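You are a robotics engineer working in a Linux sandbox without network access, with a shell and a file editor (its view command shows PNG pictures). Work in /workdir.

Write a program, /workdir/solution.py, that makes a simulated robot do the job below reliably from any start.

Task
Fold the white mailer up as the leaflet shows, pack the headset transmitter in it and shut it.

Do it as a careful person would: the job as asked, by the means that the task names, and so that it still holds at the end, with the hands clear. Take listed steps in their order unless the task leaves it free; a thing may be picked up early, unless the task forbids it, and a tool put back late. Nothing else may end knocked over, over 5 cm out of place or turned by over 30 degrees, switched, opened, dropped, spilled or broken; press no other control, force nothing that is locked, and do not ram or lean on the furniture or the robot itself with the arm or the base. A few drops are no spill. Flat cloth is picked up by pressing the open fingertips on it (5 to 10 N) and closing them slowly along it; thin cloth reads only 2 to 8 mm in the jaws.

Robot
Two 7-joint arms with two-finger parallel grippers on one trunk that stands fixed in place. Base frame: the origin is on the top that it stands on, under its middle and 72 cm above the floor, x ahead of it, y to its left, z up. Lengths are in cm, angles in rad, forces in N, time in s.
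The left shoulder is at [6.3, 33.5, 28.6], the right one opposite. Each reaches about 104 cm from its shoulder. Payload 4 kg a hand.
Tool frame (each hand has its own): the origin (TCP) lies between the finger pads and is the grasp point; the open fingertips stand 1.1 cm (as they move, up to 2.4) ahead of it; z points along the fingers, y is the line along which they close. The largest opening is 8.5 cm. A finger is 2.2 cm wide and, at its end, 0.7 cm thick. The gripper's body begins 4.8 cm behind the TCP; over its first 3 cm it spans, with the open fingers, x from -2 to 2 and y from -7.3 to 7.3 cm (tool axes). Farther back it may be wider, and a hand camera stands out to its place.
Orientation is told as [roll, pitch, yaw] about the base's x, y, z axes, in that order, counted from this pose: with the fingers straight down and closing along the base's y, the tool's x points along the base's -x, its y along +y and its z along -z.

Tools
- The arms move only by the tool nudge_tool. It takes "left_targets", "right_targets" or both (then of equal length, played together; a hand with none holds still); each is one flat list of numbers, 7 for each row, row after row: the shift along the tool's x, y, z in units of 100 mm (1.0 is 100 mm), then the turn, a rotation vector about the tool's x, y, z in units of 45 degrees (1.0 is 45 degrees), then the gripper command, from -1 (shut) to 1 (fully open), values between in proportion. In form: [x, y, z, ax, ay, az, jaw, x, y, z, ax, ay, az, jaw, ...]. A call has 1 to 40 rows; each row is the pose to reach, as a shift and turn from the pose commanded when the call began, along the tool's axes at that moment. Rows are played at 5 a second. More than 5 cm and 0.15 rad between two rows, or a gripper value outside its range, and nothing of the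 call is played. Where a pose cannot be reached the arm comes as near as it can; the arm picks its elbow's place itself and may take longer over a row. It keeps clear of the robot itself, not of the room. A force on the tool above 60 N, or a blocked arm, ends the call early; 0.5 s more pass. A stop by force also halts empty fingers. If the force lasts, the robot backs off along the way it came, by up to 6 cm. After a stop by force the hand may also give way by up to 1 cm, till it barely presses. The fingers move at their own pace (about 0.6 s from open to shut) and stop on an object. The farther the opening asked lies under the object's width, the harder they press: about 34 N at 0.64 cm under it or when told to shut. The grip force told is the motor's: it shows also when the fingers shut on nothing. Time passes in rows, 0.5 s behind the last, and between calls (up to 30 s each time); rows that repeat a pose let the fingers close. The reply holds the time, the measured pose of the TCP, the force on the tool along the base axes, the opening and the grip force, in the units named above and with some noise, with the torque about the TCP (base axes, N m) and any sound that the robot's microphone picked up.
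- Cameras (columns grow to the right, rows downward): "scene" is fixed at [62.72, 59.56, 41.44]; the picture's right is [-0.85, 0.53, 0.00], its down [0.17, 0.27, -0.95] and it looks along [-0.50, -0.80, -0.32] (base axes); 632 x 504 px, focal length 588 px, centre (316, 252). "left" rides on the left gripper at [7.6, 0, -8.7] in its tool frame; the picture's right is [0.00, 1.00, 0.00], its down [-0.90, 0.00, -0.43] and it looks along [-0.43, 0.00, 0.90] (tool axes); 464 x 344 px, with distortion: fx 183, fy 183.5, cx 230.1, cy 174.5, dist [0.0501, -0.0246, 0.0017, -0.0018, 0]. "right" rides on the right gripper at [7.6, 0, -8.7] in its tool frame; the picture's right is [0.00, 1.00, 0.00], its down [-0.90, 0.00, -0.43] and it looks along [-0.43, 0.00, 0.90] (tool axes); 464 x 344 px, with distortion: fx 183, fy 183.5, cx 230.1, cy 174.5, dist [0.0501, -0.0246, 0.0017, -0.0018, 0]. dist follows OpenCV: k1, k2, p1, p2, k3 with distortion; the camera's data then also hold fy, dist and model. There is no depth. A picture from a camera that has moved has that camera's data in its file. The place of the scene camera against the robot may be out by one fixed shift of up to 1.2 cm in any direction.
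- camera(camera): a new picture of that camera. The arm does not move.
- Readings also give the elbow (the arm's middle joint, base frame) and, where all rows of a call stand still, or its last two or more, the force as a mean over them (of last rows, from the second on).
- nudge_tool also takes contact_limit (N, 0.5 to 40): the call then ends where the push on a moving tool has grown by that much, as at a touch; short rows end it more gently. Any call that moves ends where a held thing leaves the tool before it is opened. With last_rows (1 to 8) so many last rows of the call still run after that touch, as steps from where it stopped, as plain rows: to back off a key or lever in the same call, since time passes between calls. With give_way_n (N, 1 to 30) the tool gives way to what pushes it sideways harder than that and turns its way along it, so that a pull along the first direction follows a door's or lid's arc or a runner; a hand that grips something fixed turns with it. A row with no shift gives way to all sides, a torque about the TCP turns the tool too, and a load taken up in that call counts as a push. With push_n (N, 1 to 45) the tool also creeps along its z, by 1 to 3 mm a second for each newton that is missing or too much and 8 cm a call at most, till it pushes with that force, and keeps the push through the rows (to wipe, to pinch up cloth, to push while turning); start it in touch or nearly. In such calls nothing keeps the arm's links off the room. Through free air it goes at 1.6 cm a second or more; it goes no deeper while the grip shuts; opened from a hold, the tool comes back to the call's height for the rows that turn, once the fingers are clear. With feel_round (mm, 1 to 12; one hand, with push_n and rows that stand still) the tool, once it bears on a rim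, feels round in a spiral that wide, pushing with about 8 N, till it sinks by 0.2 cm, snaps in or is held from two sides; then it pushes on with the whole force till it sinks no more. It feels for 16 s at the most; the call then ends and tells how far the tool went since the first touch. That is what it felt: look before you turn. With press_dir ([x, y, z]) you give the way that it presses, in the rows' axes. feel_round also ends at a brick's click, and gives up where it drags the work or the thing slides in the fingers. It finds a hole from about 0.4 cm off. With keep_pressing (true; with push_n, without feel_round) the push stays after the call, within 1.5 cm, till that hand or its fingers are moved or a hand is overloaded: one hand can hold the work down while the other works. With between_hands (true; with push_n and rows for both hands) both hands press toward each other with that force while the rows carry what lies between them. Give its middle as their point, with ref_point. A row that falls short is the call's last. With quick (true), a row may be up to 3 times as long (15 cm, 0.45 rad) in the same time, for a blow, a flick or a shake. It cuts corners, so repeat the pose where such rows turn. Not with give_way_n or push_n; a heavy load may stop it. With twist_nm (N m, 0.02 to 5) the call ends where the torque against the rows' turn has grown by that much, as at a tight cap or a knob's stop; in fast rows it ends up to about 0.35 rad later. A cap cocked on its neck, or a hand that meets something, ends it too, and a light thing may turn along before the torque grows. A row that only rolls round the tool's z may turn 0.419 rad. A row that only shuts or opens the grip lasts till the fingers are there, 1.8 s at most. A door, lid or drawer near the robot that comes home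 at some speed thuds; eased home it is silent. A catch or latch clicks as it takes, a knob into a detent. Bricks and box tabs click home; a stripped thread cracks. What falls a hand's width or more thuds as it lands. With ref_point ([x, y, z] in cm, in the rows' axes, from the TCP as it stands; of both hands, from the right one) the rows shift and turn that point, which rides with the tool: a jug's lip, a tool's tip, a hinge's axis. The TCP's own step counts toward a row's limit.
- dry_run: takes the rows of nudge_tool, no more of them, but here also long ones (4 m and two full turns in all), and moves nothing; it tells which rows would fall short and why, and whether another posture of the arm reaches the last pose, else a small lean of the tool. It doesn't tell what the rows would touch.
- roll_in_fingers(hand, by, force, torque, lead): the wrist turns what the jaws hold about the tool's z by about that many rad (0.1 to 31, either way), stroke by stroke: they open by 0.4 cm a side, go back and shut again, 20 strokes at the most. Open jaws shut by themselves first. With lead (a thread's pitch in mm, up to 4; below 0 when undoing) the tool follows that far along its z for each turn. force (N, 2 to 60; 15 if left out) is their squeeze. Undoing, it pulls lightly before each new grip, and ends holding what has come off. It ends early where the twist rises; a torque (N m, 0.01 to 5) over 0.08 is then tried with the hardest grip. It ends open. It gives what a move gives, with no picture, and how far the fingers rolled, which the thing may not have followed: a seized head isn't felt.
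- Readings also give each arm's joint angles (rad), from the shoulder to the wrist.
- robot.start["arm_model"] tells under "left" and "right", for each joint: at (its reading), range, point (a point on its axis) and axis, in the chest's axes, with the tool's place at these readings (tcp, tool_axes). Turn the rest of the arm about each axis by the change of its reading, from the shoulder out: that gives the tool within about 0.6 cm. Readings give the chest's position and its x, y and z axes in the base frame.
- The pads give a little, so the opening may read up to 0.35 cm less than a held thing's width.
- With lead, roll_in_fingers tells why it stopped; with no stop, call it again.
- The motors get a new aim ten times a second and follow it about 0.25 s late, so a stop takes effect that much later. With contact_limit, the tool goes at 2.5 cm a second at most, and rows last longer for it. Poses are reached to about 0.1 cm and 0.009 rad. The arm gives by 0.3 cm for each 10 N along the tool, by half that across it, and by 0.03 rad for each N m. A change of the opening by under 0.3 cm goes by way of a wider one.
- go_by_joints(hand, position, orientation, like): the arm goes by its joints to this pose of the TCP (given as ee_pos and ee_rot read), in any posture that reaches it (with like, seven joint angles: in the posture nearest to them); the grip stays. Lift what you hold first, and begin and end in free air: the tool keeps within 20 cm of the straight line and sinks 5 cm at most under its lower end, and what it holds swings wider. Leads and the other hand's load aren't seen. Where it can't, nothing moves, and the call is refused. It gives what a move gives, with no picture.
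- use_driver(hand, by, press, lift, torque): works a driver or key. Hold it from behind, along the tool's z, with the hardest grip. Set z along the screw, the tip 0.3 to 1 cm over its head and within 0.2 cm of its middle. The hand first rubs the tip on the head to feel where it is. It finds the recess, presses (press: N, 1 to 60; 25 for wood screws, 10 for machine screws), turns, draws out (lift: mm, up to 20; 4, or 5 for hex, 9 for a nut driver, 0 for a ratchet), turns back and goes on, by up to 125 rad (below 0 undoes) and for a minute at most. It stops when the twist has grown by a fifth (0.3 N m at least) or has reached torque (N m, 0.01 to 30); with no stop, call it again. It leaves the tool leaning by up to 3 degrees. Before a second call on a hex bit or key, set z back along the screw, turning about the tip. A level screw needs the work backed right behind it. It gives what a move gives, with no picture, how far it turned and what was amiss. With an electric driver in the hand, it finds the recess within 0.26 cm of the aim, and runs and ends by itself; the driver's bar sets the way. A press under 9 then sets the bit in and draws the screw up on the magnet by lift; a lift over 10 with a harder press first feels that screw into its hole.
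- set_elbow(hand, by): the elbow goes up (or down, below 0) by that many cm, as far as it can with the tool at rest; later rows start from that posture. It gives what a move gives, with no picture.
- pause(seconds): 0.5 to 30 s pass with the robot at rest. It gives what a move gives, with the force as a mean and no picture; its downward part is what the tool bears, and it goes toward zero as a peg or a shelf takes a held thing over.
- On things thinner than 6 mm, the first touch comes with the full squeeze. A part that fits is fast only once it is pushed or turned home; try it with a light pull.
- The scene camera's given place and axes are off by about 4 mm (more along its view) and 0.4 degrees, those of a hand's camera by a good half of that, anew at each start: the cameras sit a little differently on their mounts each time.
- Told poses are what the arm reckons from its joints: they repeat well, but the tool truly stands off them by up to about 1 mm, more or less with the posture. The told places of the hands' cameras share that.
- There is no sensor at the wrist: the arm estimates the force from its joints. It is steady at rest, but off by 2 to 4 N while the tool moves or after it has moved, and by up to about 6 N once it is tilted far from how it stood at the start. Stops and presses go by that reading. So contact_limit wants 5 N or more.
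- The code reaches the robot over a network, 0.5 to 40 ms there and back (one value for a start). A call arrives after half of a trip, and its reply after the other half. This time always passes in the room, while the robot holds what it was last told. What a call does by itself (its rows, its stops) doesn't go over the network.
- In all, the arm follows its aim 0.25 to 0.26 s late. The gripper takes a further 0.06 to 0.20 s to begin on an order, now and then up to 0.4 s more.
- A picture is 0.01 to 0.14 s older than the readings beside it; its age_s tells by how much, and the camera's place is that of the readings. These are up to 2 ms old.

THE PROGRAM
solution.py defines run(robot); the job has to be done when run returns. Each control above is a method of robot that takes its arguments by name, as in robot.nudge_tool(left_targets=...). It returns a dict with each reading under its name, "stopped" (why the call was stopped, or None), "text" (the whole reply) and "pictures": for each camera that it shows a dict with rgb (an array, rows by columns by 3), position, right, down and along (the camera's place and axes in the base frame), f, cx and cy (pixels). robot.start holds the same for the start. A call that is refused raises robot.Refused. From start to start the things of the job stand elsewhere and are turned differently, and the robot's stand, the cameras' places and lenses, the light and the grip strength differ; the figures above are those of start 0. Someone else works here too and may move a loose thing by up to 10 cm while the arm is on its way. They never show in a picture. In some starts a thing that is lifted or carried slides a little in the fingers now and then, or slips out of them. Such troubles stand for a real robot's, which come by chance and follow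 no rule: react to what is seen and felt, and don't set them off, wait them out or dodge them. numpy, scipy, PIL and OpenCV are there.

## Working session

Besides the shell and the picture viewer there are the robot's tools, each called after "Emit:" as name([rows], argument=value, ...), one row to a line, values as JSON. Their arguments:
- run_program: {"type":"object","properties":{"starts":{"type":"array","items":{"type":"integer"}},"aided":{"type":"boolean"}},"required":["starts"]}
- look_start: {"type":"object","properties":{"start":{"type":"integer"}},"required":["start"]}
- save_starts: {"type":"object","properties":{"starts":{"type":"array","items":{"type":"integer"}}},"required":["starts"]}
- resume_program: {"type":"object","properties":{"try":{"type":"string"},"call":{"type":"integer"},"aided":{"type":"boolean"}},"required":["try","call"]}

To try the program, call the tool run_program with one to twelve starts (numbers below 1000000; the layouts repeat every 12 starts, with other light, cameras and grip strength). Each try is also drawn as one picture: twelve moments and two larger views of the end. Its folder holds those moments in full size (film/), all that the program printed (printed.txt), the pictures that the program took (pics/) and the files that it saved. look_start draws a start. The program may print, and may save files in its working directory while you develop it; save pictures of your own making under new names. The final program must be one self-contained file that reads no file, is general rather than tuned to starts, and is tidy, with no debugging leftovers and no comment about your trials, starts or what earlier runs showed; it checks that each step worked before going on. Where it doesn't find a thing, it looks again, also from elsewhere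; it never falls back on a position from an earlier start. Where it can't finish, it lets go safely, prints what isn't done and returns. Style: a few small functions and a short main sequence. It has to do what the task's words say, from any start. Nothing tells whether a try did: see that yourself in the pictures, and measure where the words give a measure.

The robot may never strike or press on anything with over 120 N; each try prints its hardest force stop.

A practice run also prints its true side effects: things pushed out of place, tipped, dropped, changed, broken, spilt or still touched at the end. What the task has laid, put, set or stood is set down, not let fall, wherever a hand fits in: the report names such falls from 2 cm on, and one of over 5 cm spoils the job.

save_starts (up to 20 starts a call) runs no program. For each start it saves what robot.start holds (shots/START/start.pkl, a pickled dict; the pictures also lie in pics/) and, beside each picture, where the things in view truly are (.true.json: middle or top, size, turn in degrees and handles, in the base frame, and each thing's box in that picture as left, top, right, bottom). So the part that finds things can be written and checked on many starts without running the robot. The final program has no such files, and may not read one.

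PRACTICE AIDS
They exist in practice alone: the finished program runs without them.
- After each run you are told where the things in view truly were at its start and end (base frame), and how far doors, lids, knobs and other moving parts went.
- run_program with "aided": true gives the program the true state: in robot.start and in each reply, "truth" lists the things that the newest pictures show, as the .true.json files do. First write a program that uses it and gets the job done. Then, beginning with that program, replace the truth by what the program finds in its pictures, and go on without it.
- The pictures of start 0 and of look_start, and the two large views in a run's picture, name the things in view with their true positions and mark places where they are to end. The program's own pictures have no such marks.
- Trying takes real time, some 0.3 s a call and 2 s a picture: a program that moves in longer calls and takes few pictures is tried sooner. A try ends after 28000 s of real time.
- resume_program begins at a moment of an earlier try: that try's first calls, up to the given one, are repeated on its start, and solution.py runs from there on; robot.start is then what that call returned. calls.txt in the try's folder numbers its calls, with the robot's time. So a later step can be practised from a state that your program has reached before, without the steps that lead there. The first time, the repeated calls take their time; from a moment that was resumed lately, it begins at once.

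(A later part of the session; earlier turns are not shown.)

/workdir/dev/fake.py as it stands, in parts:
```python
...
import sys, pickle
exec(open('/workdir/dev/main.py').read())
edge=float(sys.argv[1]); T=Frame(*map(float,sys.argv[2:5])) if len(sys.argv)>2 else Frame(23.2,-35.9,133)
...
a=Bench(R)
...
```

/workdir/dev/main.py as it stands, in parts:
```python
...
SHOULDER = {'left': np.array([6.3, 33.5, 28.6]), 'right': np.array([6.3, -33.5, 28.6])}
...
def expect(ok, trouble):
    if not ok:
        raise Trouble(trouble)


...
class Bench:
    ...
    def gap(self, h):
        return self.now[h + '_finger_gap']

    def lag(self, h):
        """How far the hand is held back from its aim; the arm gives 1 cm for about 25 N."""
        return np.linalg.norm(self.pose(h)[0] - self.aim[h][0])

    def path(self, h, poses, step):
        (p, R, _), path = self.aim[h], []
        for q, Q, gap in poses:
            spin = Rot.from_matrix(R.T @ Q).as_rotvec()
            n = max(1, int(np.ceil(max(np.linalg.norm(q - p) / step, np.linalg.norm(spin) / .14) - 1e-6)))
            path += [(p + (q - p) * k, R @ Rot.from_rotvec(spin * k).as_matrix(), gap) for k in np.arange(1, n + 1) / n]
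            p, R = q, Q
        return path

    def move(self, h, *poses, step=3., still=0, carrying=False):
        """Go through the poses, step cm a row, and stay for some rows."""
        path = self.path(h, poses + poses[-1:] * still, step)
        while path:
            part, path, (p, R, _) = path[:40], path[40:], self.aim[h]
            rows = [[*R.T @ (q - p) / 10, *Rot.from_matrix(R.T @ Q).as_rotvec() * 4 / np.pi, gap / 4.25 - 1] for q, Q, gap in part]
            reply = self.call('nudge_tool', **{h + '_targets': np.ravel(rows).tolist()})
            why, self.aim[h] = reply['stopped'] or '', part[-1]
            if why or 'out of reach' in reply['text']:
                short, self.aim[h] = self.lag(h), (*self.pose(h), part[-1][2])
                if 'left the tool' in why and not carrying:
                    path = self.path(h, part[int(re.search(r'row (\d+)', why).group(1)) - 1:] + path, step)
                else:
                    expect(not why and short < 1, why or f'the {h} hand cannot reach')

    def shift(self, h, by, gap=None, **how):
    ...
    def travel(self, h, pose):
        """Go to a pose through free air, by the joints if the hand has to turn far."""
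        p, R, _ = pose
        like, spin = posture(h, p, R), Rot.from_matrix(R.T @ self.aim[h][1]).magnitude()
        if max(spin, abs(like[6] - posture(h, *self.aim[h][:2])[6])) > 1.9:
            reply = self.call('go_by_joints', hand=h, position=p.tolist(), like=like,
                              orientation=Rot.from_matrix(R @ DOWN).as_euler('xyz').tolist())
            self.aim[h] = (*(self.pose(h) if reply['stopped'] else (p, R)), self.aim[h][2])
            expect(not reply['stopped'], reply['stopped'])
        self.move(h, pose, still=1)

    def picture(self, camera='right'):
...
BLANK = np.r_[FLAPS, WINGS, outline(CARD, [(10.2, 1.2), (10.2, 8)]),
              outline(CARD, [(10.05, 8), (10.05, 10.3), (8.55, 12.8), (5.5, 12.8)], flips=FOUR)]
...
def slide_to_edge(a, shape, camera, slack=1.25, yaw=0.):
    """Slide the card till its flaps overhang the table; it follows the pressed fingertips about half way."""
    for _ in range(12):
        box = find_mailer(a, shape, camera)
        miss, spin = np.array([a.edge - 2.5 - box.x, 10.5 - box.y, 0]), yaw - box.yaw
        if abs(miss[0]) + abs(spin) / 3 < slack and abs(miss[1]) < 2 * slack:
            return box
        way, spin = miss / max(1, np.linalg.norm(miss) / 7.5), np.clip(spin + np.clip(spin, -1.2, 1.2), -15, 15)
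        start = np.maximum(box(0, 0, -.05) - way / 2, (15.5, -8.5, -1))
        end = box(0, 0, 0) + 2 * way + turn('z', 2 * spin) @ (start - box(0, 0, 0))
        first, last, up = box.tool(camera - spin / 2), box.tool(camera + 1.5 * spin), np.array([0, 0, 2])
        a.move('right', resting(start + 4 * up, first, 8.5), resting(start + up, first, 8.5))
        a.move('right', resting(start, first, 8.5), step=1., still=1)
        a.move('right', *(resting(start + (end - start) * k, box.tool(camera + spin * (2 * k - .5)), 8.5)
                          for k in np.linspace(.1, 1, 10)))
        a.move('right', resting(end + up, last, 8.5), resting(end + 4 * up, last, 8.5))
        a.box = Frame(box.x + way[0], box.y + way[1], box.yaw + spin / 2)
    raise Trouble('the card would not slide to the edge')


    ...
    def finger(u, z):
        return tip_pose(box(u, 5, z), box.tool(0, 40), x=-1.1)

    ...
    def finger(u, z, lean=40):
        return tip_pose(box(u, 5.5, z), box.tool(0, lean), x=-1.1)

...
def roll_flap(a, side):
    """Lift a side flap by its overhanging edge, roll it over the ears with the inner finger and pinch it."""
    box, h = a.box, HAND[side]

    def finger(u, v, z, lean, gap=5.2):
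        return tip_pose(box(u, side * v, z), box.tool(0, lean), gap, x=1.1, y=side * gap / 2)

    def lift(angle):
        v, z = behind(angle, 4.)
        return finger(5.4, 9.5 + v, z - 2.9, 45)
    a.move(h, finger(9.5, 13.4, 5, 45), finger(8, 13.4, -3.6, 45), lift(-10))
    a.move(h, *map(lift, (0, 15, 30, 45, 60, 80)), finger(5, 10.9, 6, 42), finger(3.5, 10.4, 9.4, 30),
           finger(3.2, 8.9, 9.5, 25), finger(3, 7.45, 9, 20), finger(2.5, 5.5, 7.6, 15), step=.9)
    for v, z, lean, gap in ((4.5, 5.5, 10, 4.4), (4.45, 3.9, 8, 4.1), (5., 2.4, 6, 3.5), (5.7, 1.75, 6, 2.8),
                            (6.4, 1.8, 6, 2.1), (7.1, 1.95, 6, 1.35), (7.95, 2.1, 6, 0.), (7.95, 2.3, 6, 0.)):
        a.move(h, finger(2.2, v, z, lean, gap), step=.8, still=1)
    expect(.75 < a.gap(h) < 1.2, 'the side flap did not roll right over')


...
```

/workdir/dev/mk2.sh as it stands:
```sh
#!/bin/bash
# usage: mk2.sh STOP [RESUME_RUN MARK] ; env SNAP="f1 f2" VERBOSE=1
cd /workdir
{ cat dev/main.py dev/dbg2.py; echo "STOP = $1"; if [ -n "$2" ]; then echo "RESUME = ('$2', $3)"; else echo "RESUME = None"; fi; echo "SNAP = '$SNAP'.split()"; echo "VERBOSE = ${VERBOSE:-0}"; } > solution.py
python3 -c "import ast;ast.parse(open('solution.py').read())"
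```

```bash
cd /workdir; echo "--- 11"; cut -c1-150 runs/028_start11/log.txt | grep -v "slide_to_edge:338" | head -50; echo "--- 7"; sed -n '/mark 2/,$p' runs/028_start7/log.txt | cut -c1-170 | head -120
```

```text
--- 11
=== mark 0 find the table call 0 t 0.0 shift [0. 0. 0.] 15:51:20
[1] see TABLE_CORNER 31.43 -47.60 -0.0 q=0.97  | M=[18.1,-4.2,0.2]/117/0 T=[16.3,-29.8,1.2]/178/0
[2] go_by_joints | 
   done | 
=== mark 1 lay out the blank call 4 t 8.4 shift [0. 0. 0.] 15:51:34
[5] go_by_joints | 
[7] see BLANK 18.22 -4.36 27.2 q=0.82 err 0.12 -0.16 -0.0 | 
[9] see BLANK 18.22 -4.29 27.4 q=0.86 err 0.12 -0.09 0.1 | 
[12] slide_to_edge:339 r lag[-0.01 -0.02  0.24] F10 g8.60 q4=1.91 | M=[23.3,3.6,0.2]/109/0
[15] see BLANK 23.43 3.38 19.2 q=0.89 err 0.13 -0.20 0.1 | 
[18] slide_to_edge:339 r lag[ 0.06 -0.02  0.23] F10 g8.56 q4=1.58 | M=[28.5,11.0,0.2]/102/0
[21] see BLANK 28.66 10.87 12.4 q=0.89 err 0.12 -0.17 0.3 | 
[24] slide_to_edge:339 r lag[-0.    0.13  0.26] F5 g8.56 q4=1.70 | 
[27] see BLANK 28.57 10.79 11.7 q=0.89 err 0.09 -0.17 0.1 | 
[30] slide_to_edge:339 r lag[0.06 0.14 0.23] F5 g8.56 q4=1.70 | M=[28.5,11.0,0.2]/101/0
[31] slide_to_edge:341 r lag[-0.03 -0.02  0.05] F4 g8.52 q4=1.66 | M=[28.5,10.9,0.2]/101/0
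[33] see BLANK 28.57 10.75 11.5 q=0.89 err 0.11 -0.19 0.0 | 
[36] slide_to_edge:339 r lag[0.04 0.18 0.24] F7 g8.56 q4=1.70 | M=[28.4,10.9,0.2]/101/0
[39] see BLANK 28.49 10.71 11.1 q=0.89 err 0.07 -0.19 0.2 | 
[45] see BLANK 28.49 10.71 11.0 q=0.89 err 0.13 -0.19 -0.0 | 
[48] slide_to_edge:339 r lag[0.13 0.09 0.25] F6 g8.56 q4=1.70 | M=[28.3,10.9,0.2]/100/0
[51] see BLANK 28.38 10.67 10.3 q=0.90 err 0.12 -0.23 -0.1 | 
[54] slide_to_edge:339 r lag[0.05 0.05 0.26] F5 g8.56 q4=1.70 | 
[55] slide_to_edge:341 r lag[-0.06  0.02  0.04] F2 g8.52 q4=1.66 | M=[28.2,10.9,0.2]/100/0
[57] see BLANK 28.36 10.69 10.2 q=0.90 err 0.12 -0.21 0.3 | 
[60] slide_to_edge:339 r lag[0.06 0.04 0.25] F6 g8.56 q4=1.70 | 
[63] see BLANK 28.32 10.69 9.9 q=0.90 err 0.12 -0.21 0.1 | 
[66] slide_to_edge:339 r lag[-0.02  0.14  0.25] F6 g8.56 q4=1.69 | M=[28.3,10.9,0.2]/99/0
[67] slide_to_edge:341 r lag[-0.   -0.01  0.09] F3 g8.52 q4=1.65 | M=[28.3,10.8,0.2]/99/0
[69] see BLANK 28.38 10.65 9.4 q=0.90 err 0.10 -0.17 0.3 | 
[72] slide_to_edge:339 r lag[-0.01  0.1   0.29] F5 g8.56 q4=1.70 | 
[75] see BLANK 28.38 10.61 9.3 q=0.89 err 0.12 -0.21 0.2 | 
[78] slide_to_edge:339 r lag[0.09 0.07 0.27] F5 g8.56 q4=1.70 | M=[28.2,10.8,0.2]/99/0
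PRINT Could not lay out the blank: the card would not slide to the edge
[88] see BLANK 28.32 10.61 9.0 q=0.90 err 0.12 -0.19 0.3 | 
[91] slide_to_edge:339 r lag[0.12 0.08 0.28] F5 g8.56 q4=1.70 | 
[94] see BLANK 28.32 10.61 9.0 q=0.90 err 0.12 -0.19 0.3 | 
[97] slide_to_edge:339 r lag[0.06 0.13 0.25] F5 g8.56 q4=1.69 | 
[100] see BLANK 28.33 10.61 8.7 q=0.90 err 0.11 -0.19 0.0 | 
[103] slide_to_edge:339 r lag[0.06 0.14 0.27] F6 g8.56 q4=1.70 | 
[106] see BLANK 28.28 10.61 8.7 q=0.91 err 0.06 -0.19 0.0 | 
[109] slide_to_edge:339 r lag[0.07 0.07 0.25] F5 g8.56 q4=1.70 | 
[110] slide_to_edge:341 r lag[-0.05  0.07  0.07] F3 g8.52 q4=1.66 | M=[28.2,10.8,0.2]/98/0
[112] see BLANK 28.36 10.61 8.7 q=0.90 err 0.14 -0.19 0.2 | 
[115] slide_to_edge:339 r lag[0.1  0.08 0.28] F6 g8.56 q4=1.70 | 
[118] see BLANK 28.29 10.58 8.6 q=0.91 err 0.09 -0.22 0.1 | 
[121] slide_to_edge:339 r lag[0.07 0.11 0.26] F5 g8.56 q4=1.70 | 
[124] see BLANK 28.33 10.61 8.5 q=0.91 err 0.13 -0.19 -0.0 | 
[127] slide_to_edge:339 r lag[0.05 0.1  0.25] F6 g8.56 q4=1.70 | 
[130] see BLANK 28.33 10.61 8.4 q=0.91 err 0.13 -0.17 0.3 | 
--- 7
=== mark 2 crease the back wall call 35 t 57.3 shift [-0.09  0.15  0.  ] 15:53:09
[37] see FLAPS 24.43 10.72 -1.2 q=0.86 err -0.13 -0.01 -0.0 | 
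[39] press:173 r lag[0.01 0.02 0.79] F20 g8.57 q4=1.83 | 
[41] crease_back:362 l lag[ 0.07 -0.01  0.04] F1 g0.00 q4=2.15 | BW=111 FW=4 M=[17.4,10.9,5.1]/89/112 lid=1
[42] pause | BW=112 M=[17.3,10.9,5.1]/89/112
[43] crease_back:364 l lag[ 0.    0.07 -0.05] F7 g0.00 q4=1.34 | BW=62 FW=1 M=[21.7,10.8,4.8]/89/62
[44] travel:161 l lag[-0.04  0.01  0.03] F6 g0.00 q4=1.74 | M=[21.8,10.8,4.8]/89/62
[45] crease_back:366 r lag[-0.    0.03  0.05] F2 g8.51 q4=1.87 | BW=60 M=[21.9,10.8,4.7]/89/60
[46] press:172 r lag[-0.01  0.02 -0.03] F1 g8.51 q4=1.86 | BW=52 M=[25.0,10.6,0.5]/88/3 lid=0
[47] press:173 r lag[-0.    0.06  0.51] F12 g8.57 q4=1.86 | M=[25.0,10.6,0.2]/88/0
[50] see FLAPS 24.87 10.61 -2.6 q=0.75 err -0.17 -0.04 -0.3 | 
   shows WINGS 0.10
   done | 
=== mark 3 raise the front wall call 52 t 91.1 shift [-0.09  0.15  0.  ] 15:54:13
[54] see FLAPS 24.87 10.64 -2.6 q=0.76 err -0.17 0.00 -0.3 | 
[56] slide_to_edge:338 r lag[-0.01  0.08  0.27] F6 g8.57 q4=1.73 | 
[57] slide_to_edge:339 r lag[0.18 0.12 0.27] F5 g8.57 q4=1.76 | M=[23.9,10.6,0.2]/91/0
[58] slide_to_edge:341 r lag[-0.04 -0.07  0.  ] F2 g8.51 q4=1.72 | M=[23.8,10.6,0.2]/91/0
[60] see FLAPS 23.73 10.58 1.1 q=0.74 err -0.11 0.00 -0.0 | 
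[62] press:173 r lag[0.04 0.01 0.8 ] F17 g8.57 q4=1.88 | 
[63] raise_front:389 l lag[ 0.02  0.   -0.05] F3 g0.00 q4=1.62 | FW=2
[64] overfold:375 l lag[ 0.38 -0.05  1.05] F22 g0.00 q4=2.02 | FW=147 LFE=-26 M=[23.7,10.7,0.2]/92/0 RFE=-26
[65] pause | FW=153 LFE=-52 RFE=-52
[66] raise_front:391 l lag[0.01 0.04 0.03] F6 g0.00 q4=1.48 | FW=90 LFE=-27 RFE=-27
   done | 
=== mark 4 raise the back wall call 69 t 126.1 shift [-0.09  0.15  0.  ] 15:55:52
[71] see FLAPS 23.58 10.65 1.8 q=0.78 err -0.08 -0.03 0.0 | 
[73] press:173 l lag[-0.01  0.04  0.82] F27 g0.00 q4=2.47 | 
[75] raise_back:404 r lag[-0.06 -0.01 -0.04] F3 g0.00 q4=1.72 | BW=85 RIW=1
[76] overfold:375 r lag[-0.59  0.02  1.19] F26 g0.00 q4=1.75 | BW=143 LBE=-10 M=[23.8,10.7,0.2]/92/0 RBE=-10 RWT=-1
[77] pause | BW=153 LBE=-46 RBE=-46
[78] raise_back:406 r lag[-0.03 -0.03 -0.01] F3 g0.00 q4=1.69 | BW=90 LBE=-20 RBE=-20
   done | 
=== mark 5 fold the right side call 82 t 161.0 shift [-0.09  0.15  0.  ] 15:57:38
[83] go_by_joints | 
[85] see FLAPS 23.62 10.73 2.2 q=0.87 err -0.16 0.03 0.0 | 
[86] slide_to_edge:337 r lag[-0.01 -0.01 -0.07] F1 g8.51 q4=1.77 | BW=86
[87] slide_to_edge:338 r lag[ 0.01 -0.01  0.28] F8 g8.57 q4=1.77 | 
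[88] slide_to_edge:339 r lag[-0.09  0.17  0.27] F7 g8.57 q4=1.77 | M=[24.5,10.6,0.2]/89/0
[89] slide_to_edge:341 r lag[ 0.03 -0.    0.01] F2 g8.51 q4=1.73 | TF=1
[91] see FLAPS 24.31 10.61 -0.9 q=0.87 err -0.17 0.01 0.2 | 
[94] press:173 l lag[-0.06 -0.02  0.92] F25 g0.00 q4=2.43 | 
[96] fold_ear:427 r lag[ 0.01 -0.   -0.02] F2 g0.00 q4=1.95 | BW=84 LBE=164
[97] pause | BW=83
[98] fold_ear:430 r lag[0.03 0.02 0.03] F4 g0.00 q4=2.16 | LBE=95
[101] fold_ear:427 r lag[-0.03  0.02  0.05] F3 g0.00 q4=1.96 | FW=82 LFE=162 M=[24.5,10.5,0.2]/89/0
[102] pause | FW=81 LFE=161
[103] fold_ear:430 r lag[-0.02 -0.    0.04] F2 g0.00 q4=2.13 | LFE=94
[104] fold_ear:431 r lag[-0.02 -0.05  0.04] F2 g0.00 q4=2.18 | LFE=93
[105] square_wall:438 r lag[-0.05  0.01  0.  ] F1 g0.00 q4=1.81 | M=[24.4,10.5,0.2]/89/0
[106] square_wall:439 r lag[-0.    0.04  0.08] F3 g0.00 q4=1.79 | BW=93 LBE=96
[107] square_wall:440 r lag[-0.   -0.05  0.  ] F2 g0.00 q4=1.77 | BW=90 LBE=95
[109] square_wall:439 r lag[0.06 0.05 0.32] F6 g0.00 q4=1.90 | FW=93 LFE=96
[110] square_wall:440 r lag[-0.01 -0.04 -0.  ] F1 g0.00 q4=1.88 | FW=90 LFE=92
[112] roll_flap:454 r lag[-0.01 -0.03  0.13] F2 g5.17 q4=1.80 | LIW=12 LOW=91 LWT=42
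[113] roll_flap:458 r lag[ 0.03 -0.08  0.05] F1 g4.35 q4=1.84 | LIW=10 LWT=78
[114] roll_flap:458 r lag[-0.   -0.06  0.08] F2 g4.08 q4=1.86 | LIW=11 LOW=90 LWT=99 RBE=-19
[115] roll_flap:458 r lag[ 0.03 -0.08  0.23] F4 g3.51 q4=1.90 | LBE=94 LFE=93 LIW=33 LOW=91
   ! stop stopped in row 2 (right hand): the held thing left the tool; the commanded pose is now the measured one
[117] roll_flap:458 r lag[-0.   -0.06  0.15] F4 g2.89 q4=1.92 | LFE=92 LIW=49 LOW=90
[118] roll_flap:458 r lag[-0.   -0.01  0.06] F1 g2.28 q4=1.92 | LBE=92 LFE=91 LIW=59 LWT=98
[119] roll_flap:458 r lag[-0.04  0.09  0.05] F3 g1.96 q4=1.94 | BW=89 LBE=89 LFE=89 LIW=72 LOW=89 LWT=91 ROW=1
[120] roll_flap:458 r lag[-0.03 -0.1   0.13] F3 g0.91 q4=1.94 | LBE=90 LFE=90 LIW=111 LOW=90 LWT=69 M=[24.4,10.6,0.2]/89/0
[122] seat_tabs:465 r lag[-0.02 -0.05  0.32] F8 g0.91 q4=1.94 | 
[123] seat_tabs:467 r lag[-0.02 -0.04  0.31] F2 g1.01 q4=1.94 | LIW=109
   ! stop stopped in row 7 (right hand): the held thing left the tool; the commanded pose is now the measured one
   ! heard: click, click
[125] seat_tabs:468 r lag[ 0.03 -0.04  0.28] F6 g0.91 q4=1.94 | LIW=100 LWT=81 M=[24.4,10.7,0.2]/89/0
[126] seat_tabs:472 r lag[ 0.03 -0.05  0.26] F2 g2.60 q4=1.94 | LBE=89 LIW=98
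[128] seat_tabs:477 r lag[0.01 0.11 0.97] F21 g0.00 q4=1.94 | LBE=90 LIW=89 LWT=91
[129] seat_tabs:478 r lag[ 0.01 -0.04  0.05] F2 g0.00 q4=1.90 | LBE=89 LFE=89 LOW=89 LWT=90 M=[24.4,10.6,0.2]/89/0
[130] fold_side:501 l lag[-0.15  0.14  0.97] F6 g0.00 q4=2.35 | 
[131] travel:161 l lag[-0.14  0.2   0.74] F4 g0.00 q4=1.73 | 
   done | 
=== mark 6 fold the left side call 134 t 260.8 shift [-0.09  0.15  0.  ] 16:02:37
[136] see HALF_BOX 24.14 10.65 -1.1 q=0.84 err -0.23 0.03 0.0 | 
[138] pinch:180 r lag[-0.05 -0.01 -0.01] F2 g0.97 q4=1.92 | LIW=90 LOW=90 M=[24.4,10.7,0.2]/89/0
[139] fold_ear:426 l lag[-0.21  0.01  0.87] F6 g0.00 q4=2.44 | LBE=90 LFE=90 M=[24.4,10.6,0.2]/89/0 RIW=0 RLW=1
[140] fold_ear:427 l lag[-0.16 -0.07  1.04] F3 g0.00 q4=2.35 | M=[24.4,10.7,0.2]/89/0 RBE=171
PRINT Could not fold the left side: an ear is stuck
[141] let_go:188 l lag[-0.14 -0.05  1.03] F5 g3.48 q4=2.35 | RBE=172
[142] let_go:189 l lag[-0.13  0.05  1.04] F6 g3.48 q4=2.27 | RBE=94
[143] back_off:737 l lag[-0.12  0.36  1.03] F4 g3.48 q4=1.99 | RBE=93
[144] travel:161 l lag[-0.09  0.17  0.67] F6 g3.48 q4=1.73 | 
[145] let_go:188 r lag[-0.06 -0.01  0.  ] F2 g3.51 q4=1.92 | LBE=89 LFE=89 LOW=89 LWT=89
[149] see HALF_BOX 24.14 10.73 -1.4 q=0.80 err -0.28 0.03 -0.3 | 
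[151] pinch:180 r lag[-0.03  0.03 -0.03] F3 g0.97 q4=1.92 | LBE=90 LFE=90 LIW=92 LOW=90 M=[24.4,10.8,0.2]/89/0
[152] fold_ear:426 l lag[-0.23  0.01  0.84] F4 g0.00 q4=2.44 | M=[24.4,10.7,0.2]/89/0 ROW=0
[153] fold_ear:427 l lag[-0.14 -0.07  1.01] F5 g0.00 q4=2.36 | M=[24.4,10.8,0.2]/89/0 RBE=170 lid=1
PRINT Could not fold the left side: an ear is stuck
[154] let_go:188 l lag[-0.13 -0.07  1.01] F4 g3.48 q4=2.36 | RBE=172
[155] let_go:189 l lag[-0.13  0.04  1.05] F4 g3.48 q4=2.27 | RBE=99
[156] back_off:737 l lag[-0.18  0.37  1.06] F4 g3.48 q4=2.00 | RBE=98
[157] travel:161 l lag[-0.03  0.15  0.73] F3 g3.48 q4=1.73 | 
[158] let_go:188 r lag[-0.03  0.02 -0.03] F2 g3.51 q4=1.92 | LBE=89
[162] see HALF_BOX 24.18 10.77 -1.7 q=0.79 err -0.25 -0.05 -0.2 | 
[164] pinch:180 r lag[-0.04  0.    0.  ] F3 g0.97 q4=1.92 | LFE=89 M=[24.5,10.9,0.3]/88/0
[165] fold_ear:426 l lag[-0.11  0.    0.89] F6 g0.00 q4=2.43 | LBE=90 LFE=90 M=[24.5,10.8,0.3]/88/1 RLW=2
[166] fold_ear:427 l lag[-0.17 -0.06  1.  ] F4 g0.00 q4=2.36 | LBE=89 LFE=89 M=[24.5,10.8,0.2]/88/0 RBE=171 RLW=1 lid=2
PRINT Could not fold the left side: an ear is stuck
[167] let_go:188 l lag[-0.16 -0.06  1.  ] F3 g3.48 q4=2.36 | RBE=172 lid=1
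[168] let_go:189 l lag[-0.12  0.03  1.01] F5 g3.48 q4=2.27 | RBE=101
[169] back_off:737 l lag[-0.18  0.39  1.04] F6 g3.48 q4=2.00 | 
[170] travel:161 l lag[-0.07  0.21  0.7 ] F4 g3.48 q4=1.74 | M=[24.5,10.9,0.2]/88/0
[171] let_go:188 r lag[ 0.    0.02 -0.02] F2 g3.51 q4=1.92 | LFE=90 LWT=88 M=[24.6,10.9,0.2]/88/0
PRINT GAVE UP
```

```bash
cd /workdir && sed -n '/mark 2/,$p' runs/028_start1/log.txt | cut -c1-170 | head -75
```

```text
=== mark 2 crease the back wall call 45 t 73.3 shift [-0.02 -0.03 -0.  ] 15:53:34
[47] see FLAPS 29.19 10.61 -1.8 q=0.80 err 0.13 0.06 -0.1 | 
[49] press:173 r lag[ 0.03 -0.02  0.81] F17 g8.54 q4=1.86 | 
[51] crease_back:362 l lag[0.11 0.02 0.05] F4 g0.00 q4=2.00 | BW=110 FW=4 M=[22.0,10.8,5.1]/88/111 lid=1
[52] pause | M=[21.9,10.8,5.1]/88/111
[53] crease_back:364 l lag[0.   0.04 0.02] F1 g0.00 q4=1.11 | BW=61 FW=1 M=[26.3,10.7,4.8]/88/62
[54] travel:161 l lag[-0.04 -0.01  0.05] F1 g0.00 q4=1.74 | M=[26.3,10.7,4.8]/88/61
[55] crease_back:366 r lag[ 0.   -0.04 -0.02] F3 g8.50 q4=1.86 | BW=59 M=[26.5,10.7,4.7]/88/59
[56] press:172 r lag[ 0.05 -0.06 -0.06] F2 g8.50 q4=1.80 | BW=54 M=[29.3,10.5,0.5]/88/3 lid=0
[57] press:173 r lag[ 0.   -0.02  0.52] F12 g8.54 q4=1.81 | M=[29.3,10.5,0.2]/88/0
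[60] see FLAPS 29.38 10.64 -1.8 q=0.71 err 0.08 0.10 -0.1 | 
   shows WINGS 0.09
   done | 
=== mark 3 raise the front wall call 62 t 107.2 shift [-0.02 -0.03 -0.  ] 15:54:52
[64] see FLAPS 29.38 10.61 -1.8 q=0.70 err 0.08 0.06 -0.1 | 
[66] press:173 r lag[0.04 0.04 0.8 ] F18 g8.54 q4=1.80 | 
[67] raise_front:389 l lag[ 0.01  0.01 -0.06] F2 g0.00 q4=1.36 | M=[29.3,10.6,0.2]/88/0
[68] overfold:375 l lag[ 0.37 -0.05  1.07] F21 g0.00 q4=1.81 | FW=146 LFE=-23 M=[29.2,10.6,0.2]/89/0 RFE=-23
[69] pause | FW=152 LFE=-49 RFE=-49
[70] raise_front:391 l lag[-0.02 -0.02 -0.  ] F2 g0.00 q4=1.20 | FW=90 LFE=-25 RFE=-25
[71] travel:161 l lag[-0.02  0.06  0.  ] F2 g0.00 q4=1.74 | M=[29.2,10.7,0.2]/89/0
[72] raise_front:393 r lag[ 0.02 -0.09  0.07] F2 g8.50 q4=1.79 | M=[29.2,10.6,0.2]/89/0
   done | 
=== mark 4 raise the back wall call 73 t 134.2 shift [-0.02 -0.03 -0.  ] 15:56:08
[75] see FLAPS 29.34 10.76 -1.2 q=0.74 err 0.12 0.12 -0.1 | 
[77] press:173 l lag[-0.06 -0.01  0.83] F23 g0.00 q4=2.25 | 
[79] raise_back:404 r lag[-0.12 -0.   -0.06] F1 g0.00 q4=1.70 | BW=88 M=[29.2,10.6,0.3]/89/1 RIW=1
[80] overfold:375 r lag[-0.43  0.06  1.24] F24 g0.00 q4=1.69 | BW=142 LBE=-9 M=[29.8,10.7,0.2]/91/0 RBE=-9 RWT=-1
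[81] pause | BW=152 LBE=-44 RBE=-44
[82] raise_back:406 r lag[-0.04 -0.01  0.03] F3 g0.00 q4=1.68 | BW=89 LBE=-18 RBE=-18
   done | 
=== mark 5 fold the right side call 86 t 168.3 shift [-0.02 -0.03 -0.  ] 15:57:45
[87] go_by_joints | 
[89] see FLAPS 29.86 10.76 0.7 q=0.83 err 0.04 0.07 0.0 | 
[92] press:173 l lag[-0.03  0.02  0.91] F24 g0.00 q4=2.27 | 
[94] fold_ear:427 r lag[-0.02  0.01  0.02] F2 g0.00 q4=1.80 | BW=82 FW=89 LBE=163 M=[29.9,10.7,0.2]/91/0
[95] pause | M=[29.9,10.6,0.2]/91/0
[96] fold_ear:430 r lag[-0.04 -0.03  0.02] F2 g0.00 q4=1.97 | LBE=94
[99] fold_ear:427 r lag[-0.03  0.02  0.04] F2 g0.00 q4=1.82 | FW=82 LFE=163
[100] pause | LFE=162
[101] fold_ear:430 r lag[-0.    0.    0.07] F2 g0.00 q4=1.98 | LFE=94
[104] square_wall:439 r lag[0.   0.01 0.05] F2 g0.00 q4=1.64 | BW=92
[105] square_wall:440 r lag[-0.01  0.    0.03] F2 g0.00 q4=1.62 | BW=90 LBE=93
[107] square_wall:439 r lag[0.11 0.04 0.34] F5 g0.00 q4=1.78 | BW=89 FW=93 LFE=95
[108] square_wall:440 r lag[ 0.05 -0.01  0.02] F3 g0.00 q4=1.75 | FW=90 LFE=94
[110] roll_flap:454 r lag[-0.01 -0.05  0.08] F3 g5.15 q4=1.66 | LIW=12 LOW=91 LWT=44 M=[29.8,10.6,0.2]/91/0
[111] roll_flap:458 r lag[0.   0.03 0.09] F2 g4.41 q4=1.70 | LIW=10 LWT=79
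[112] roll_flap:458 r lag[ 0.03 -0.02  0.06] F4 g4.13 q4=1.74 | LIW=11 LWT=99
   ! stop stopped in row 3 (right hand): the held thing left the tool; the commanded pose is now the measured one
[114] roll_flap:458 r lag[ 0.12 -0.08  0.  ] F4 g3.59 q4=1.78 | LIW=35
   ! stop stopped in row 2 (right hand): the held thing left the tool; the commanded pose is now the measured one
[116] roll_flap:458 r lag[-0.02 -0.09 -0.  ] F3 g2.81 q4=1.79 | LBE=92 LFE=93 LIW=52 LOW=90
[117] roll_flap:458 r lag[-0.04 -0.09 -0.09] F1 g2.26 q4=1.80 | LBE=90 LFE=91 LIW=60 LOW=89 LWT=98 M=[29.8,10.6,0.2]/90/0
[118] roll_flap:458 r lag[-0.04  0.02 -0.02] F2 g2.03 q4=1.81 | LBE=89 LFE=89 LIW=72 LWT=91 M=[29.8,10.5,0.3]/90/1 ROW=1
[119] roll_flap:458 r lag[-0.02  0.02  0.01] F3 g1.76 q4=1.82 | LIW=84 LWT=82
[120] roll_flap:458 r lag[-0.08 -0.08 -0.03] F4 g1.64 q4=1.82 | LIW=90 LWT=78 M=[29.8,10.4,0.4]/90/1 ROW=2
PRINT Could not fold the right side: the side flap did not roll right over
[121] let_go:188 l lag[-0.05 -0.08  1.32] F4 g3.67 q4=2.27 | BW=88 LBE=90 LFE=90 LIW=110 LOW=90 LWT=70 M=[29.8,10.6,0.3]/90/1 ROW=1
[122] let_go:189 l lag[-0.06  0.09  1.03] F4 g3.47 q4=2.22 | LWT=71 M=[29.8,10.7,0.4]/91/0
[123] back_off:737 l lag[-0.24  0.39  0.98] F4 g3.47 q4=2.04 | LIW=109
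[124] travel:161 l lag[-0.04  0.26  0.83] F1 g3.47 q4=1.73 | 
[125] let_go:188 r lag[-0.02 -0.13 -0.06] F2 g3.55 q4=1.81 | LIW=104 LWT=75 M=[29.8,10.6,0.2]/91/0
[129] see FLAPS 29.58 10.57 -0.6 q=0.44 err -0.18 -0.07 -1.2 | 
[131] press:172 l lag[-0.07  0.01  0.96] F3 g0.00 q4=2.27 | 
[132] press:173 l lag[-0.06 -0.02  1.09] F4 g0.00 q4=2.26 | M=[29.7,10.6,0.2]/91/0
[133] fold_ear:426 r lag[-0.07 -0.1  -0.08] F1 g0.00 q4=2.20 | LIW=103 LLW=1 LWT=76 M=[29.7,10.7,0.2]/90/0
   ! heard: click, click
[134] fold_ear:427 r lag[ 0.28 -0.16  0.31] F7 g0.00 q4=1.83 | LFE=91 LIW=99 LWT=80 M=[28.9,14.6,0.2]/87/0 ROW=0
[135] pause | M=[28.9,14.7,0.2]/86/0
[136] fold_ear:430 r lag[-0.06 -0.08  0.02] F2 g0.00 q4=2.01 | LFE=89 M=[28.9,14.6,0.2]/86/0
[139] fold_ear:427 r lag[-0.03 -0.16 -0.06] F3 g0.00 q4=1.85 | LFE=90 M=[29.0,14.8,0.2]/88/0
[140] pause | M=[29.0,14.8,0.2]/89/0
[141] fold_ear:430 r lag[-0.05 -0.09 -0.04] F1 g0.00 q4=2.01 | LFE=89
[152] roll_flap:458 r lag[0.09 0.25 0.68] F11 g4.41 q4=1.76 | LIW=96 LWT=83
[153] roll_flap:458 r lag[-0.02 -0.12  0.04] F5 g3.63 q4=1.80 | LFE=90 LWT=84 M=[28.9,15.0,0.2]/90/0
```

```bash
cd /workdir && python3 - <<'E'
s=open('dev/main.py').read()
def rep(a,b):
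    global s
    assert s.count(a)==1,(s.count(a),a)
    s=s.replace(a,b)
rep("""                short, self.aim[h] = self.lag(h), (*self.pose(h), part[-1][2])
                if 'left the tool' in why and not carrying:
                    path = self.path(h, part[int(re.search(r'row (\\d+)', why).group(1)) - 1:] + path, step)
                else:
                    expect(not why and short < 1, why or f'the {h} hand cannot reach')
""","""                short, held = self.lag(h), {g: self.aim[g] for g in SHOULDER if g != h and self.lag(g) > .2}
                self.take_stock(*SHOULDER if why else [h])
                if 'left the tool' in why and not carrying:
                    for other, pose in held.items():
                        self.move(other, pose)
                    path = self.path(h, part[int(re.search(r'row (\\d+)', why).group(1)) - 1:] + path, step)
                else:
                    expect(not why and short < 1, why or f'the {h} hand cannot reach')
""")
rep("""    def path(self, h, poses, step):
""","""    def take_stock(self, *hands):
        \"\"\"Count further moves from where these hands truly are.\"\"\"
        for h in hands:
            self.aim[h] = (*self.pose(h), self.aim[h][2])

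    def path(self, h, poses, step):
""")
rep("""            self.aim[h] = (*(self.pose(h) if reply['stopped'] else (p, R)), self.aim[h][2])
            expect(not reply['stopped'], reply['stopped'])
        self.move(h, pose, still=1)
""","""            self.take_stock(h)
            expect(not reply['stopped'], reply['stopped'])
        self.move(h, pose, still=1)
        self.take_stock(h)
""")
rep("""        way, spin = miss / max(1, np.linalg.norm(miss) / 7.5), np.clip(spin + np.clip(spin, -1.2, 1.2), -15, 15)
""","""        way = miss / max(1, np.linalg.norm(miss) / 7.5)
        if np.linalg.norm(way) < abs(spin) / 4:
            way[1] = np.copysign(min(abs(spin) / 4, 6), way[1])
        spin = np.clip(spin - way[1] * .6 * (shape is BLANK), -22, 22)
""")
rep('''    """Slide the card till its flaps overhang the table; it follows the pressed fingertips about half way."""''',
'''    """Slide the card till its flaps overhang the table.

    It follows the pressed fingertips about half way, turns with them only while it slides, and its lid trails.
    """''')
rep("""    expect(.75 < a.gap(h) < 1.2, 'the side flap did not roll right over')
""","""    for _ in range(5):
        if a.gap(h) > 1.15:
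            a.move(h, finger(2.2, 7.95, 2.6, 6, 0.), finger(2.2, 7.95, 2.3, 6, 0.), step=.15, still=3)
    expect(.75 < a.gap(h) < 1.2, 'the side flap did not roll right over')
""")
open('dev/main.py','w').write(s)
E
python3 dev/fake.py 31.5 | head -17 | tail -3; dev/mk2.sh 12
```

```text
10 pack the transmitter 454
   swing 11 right [21.   5.  15.1] [1.2 0.4 0.  2.  0.  0.9 1.9]
11 shut the lid 495
```

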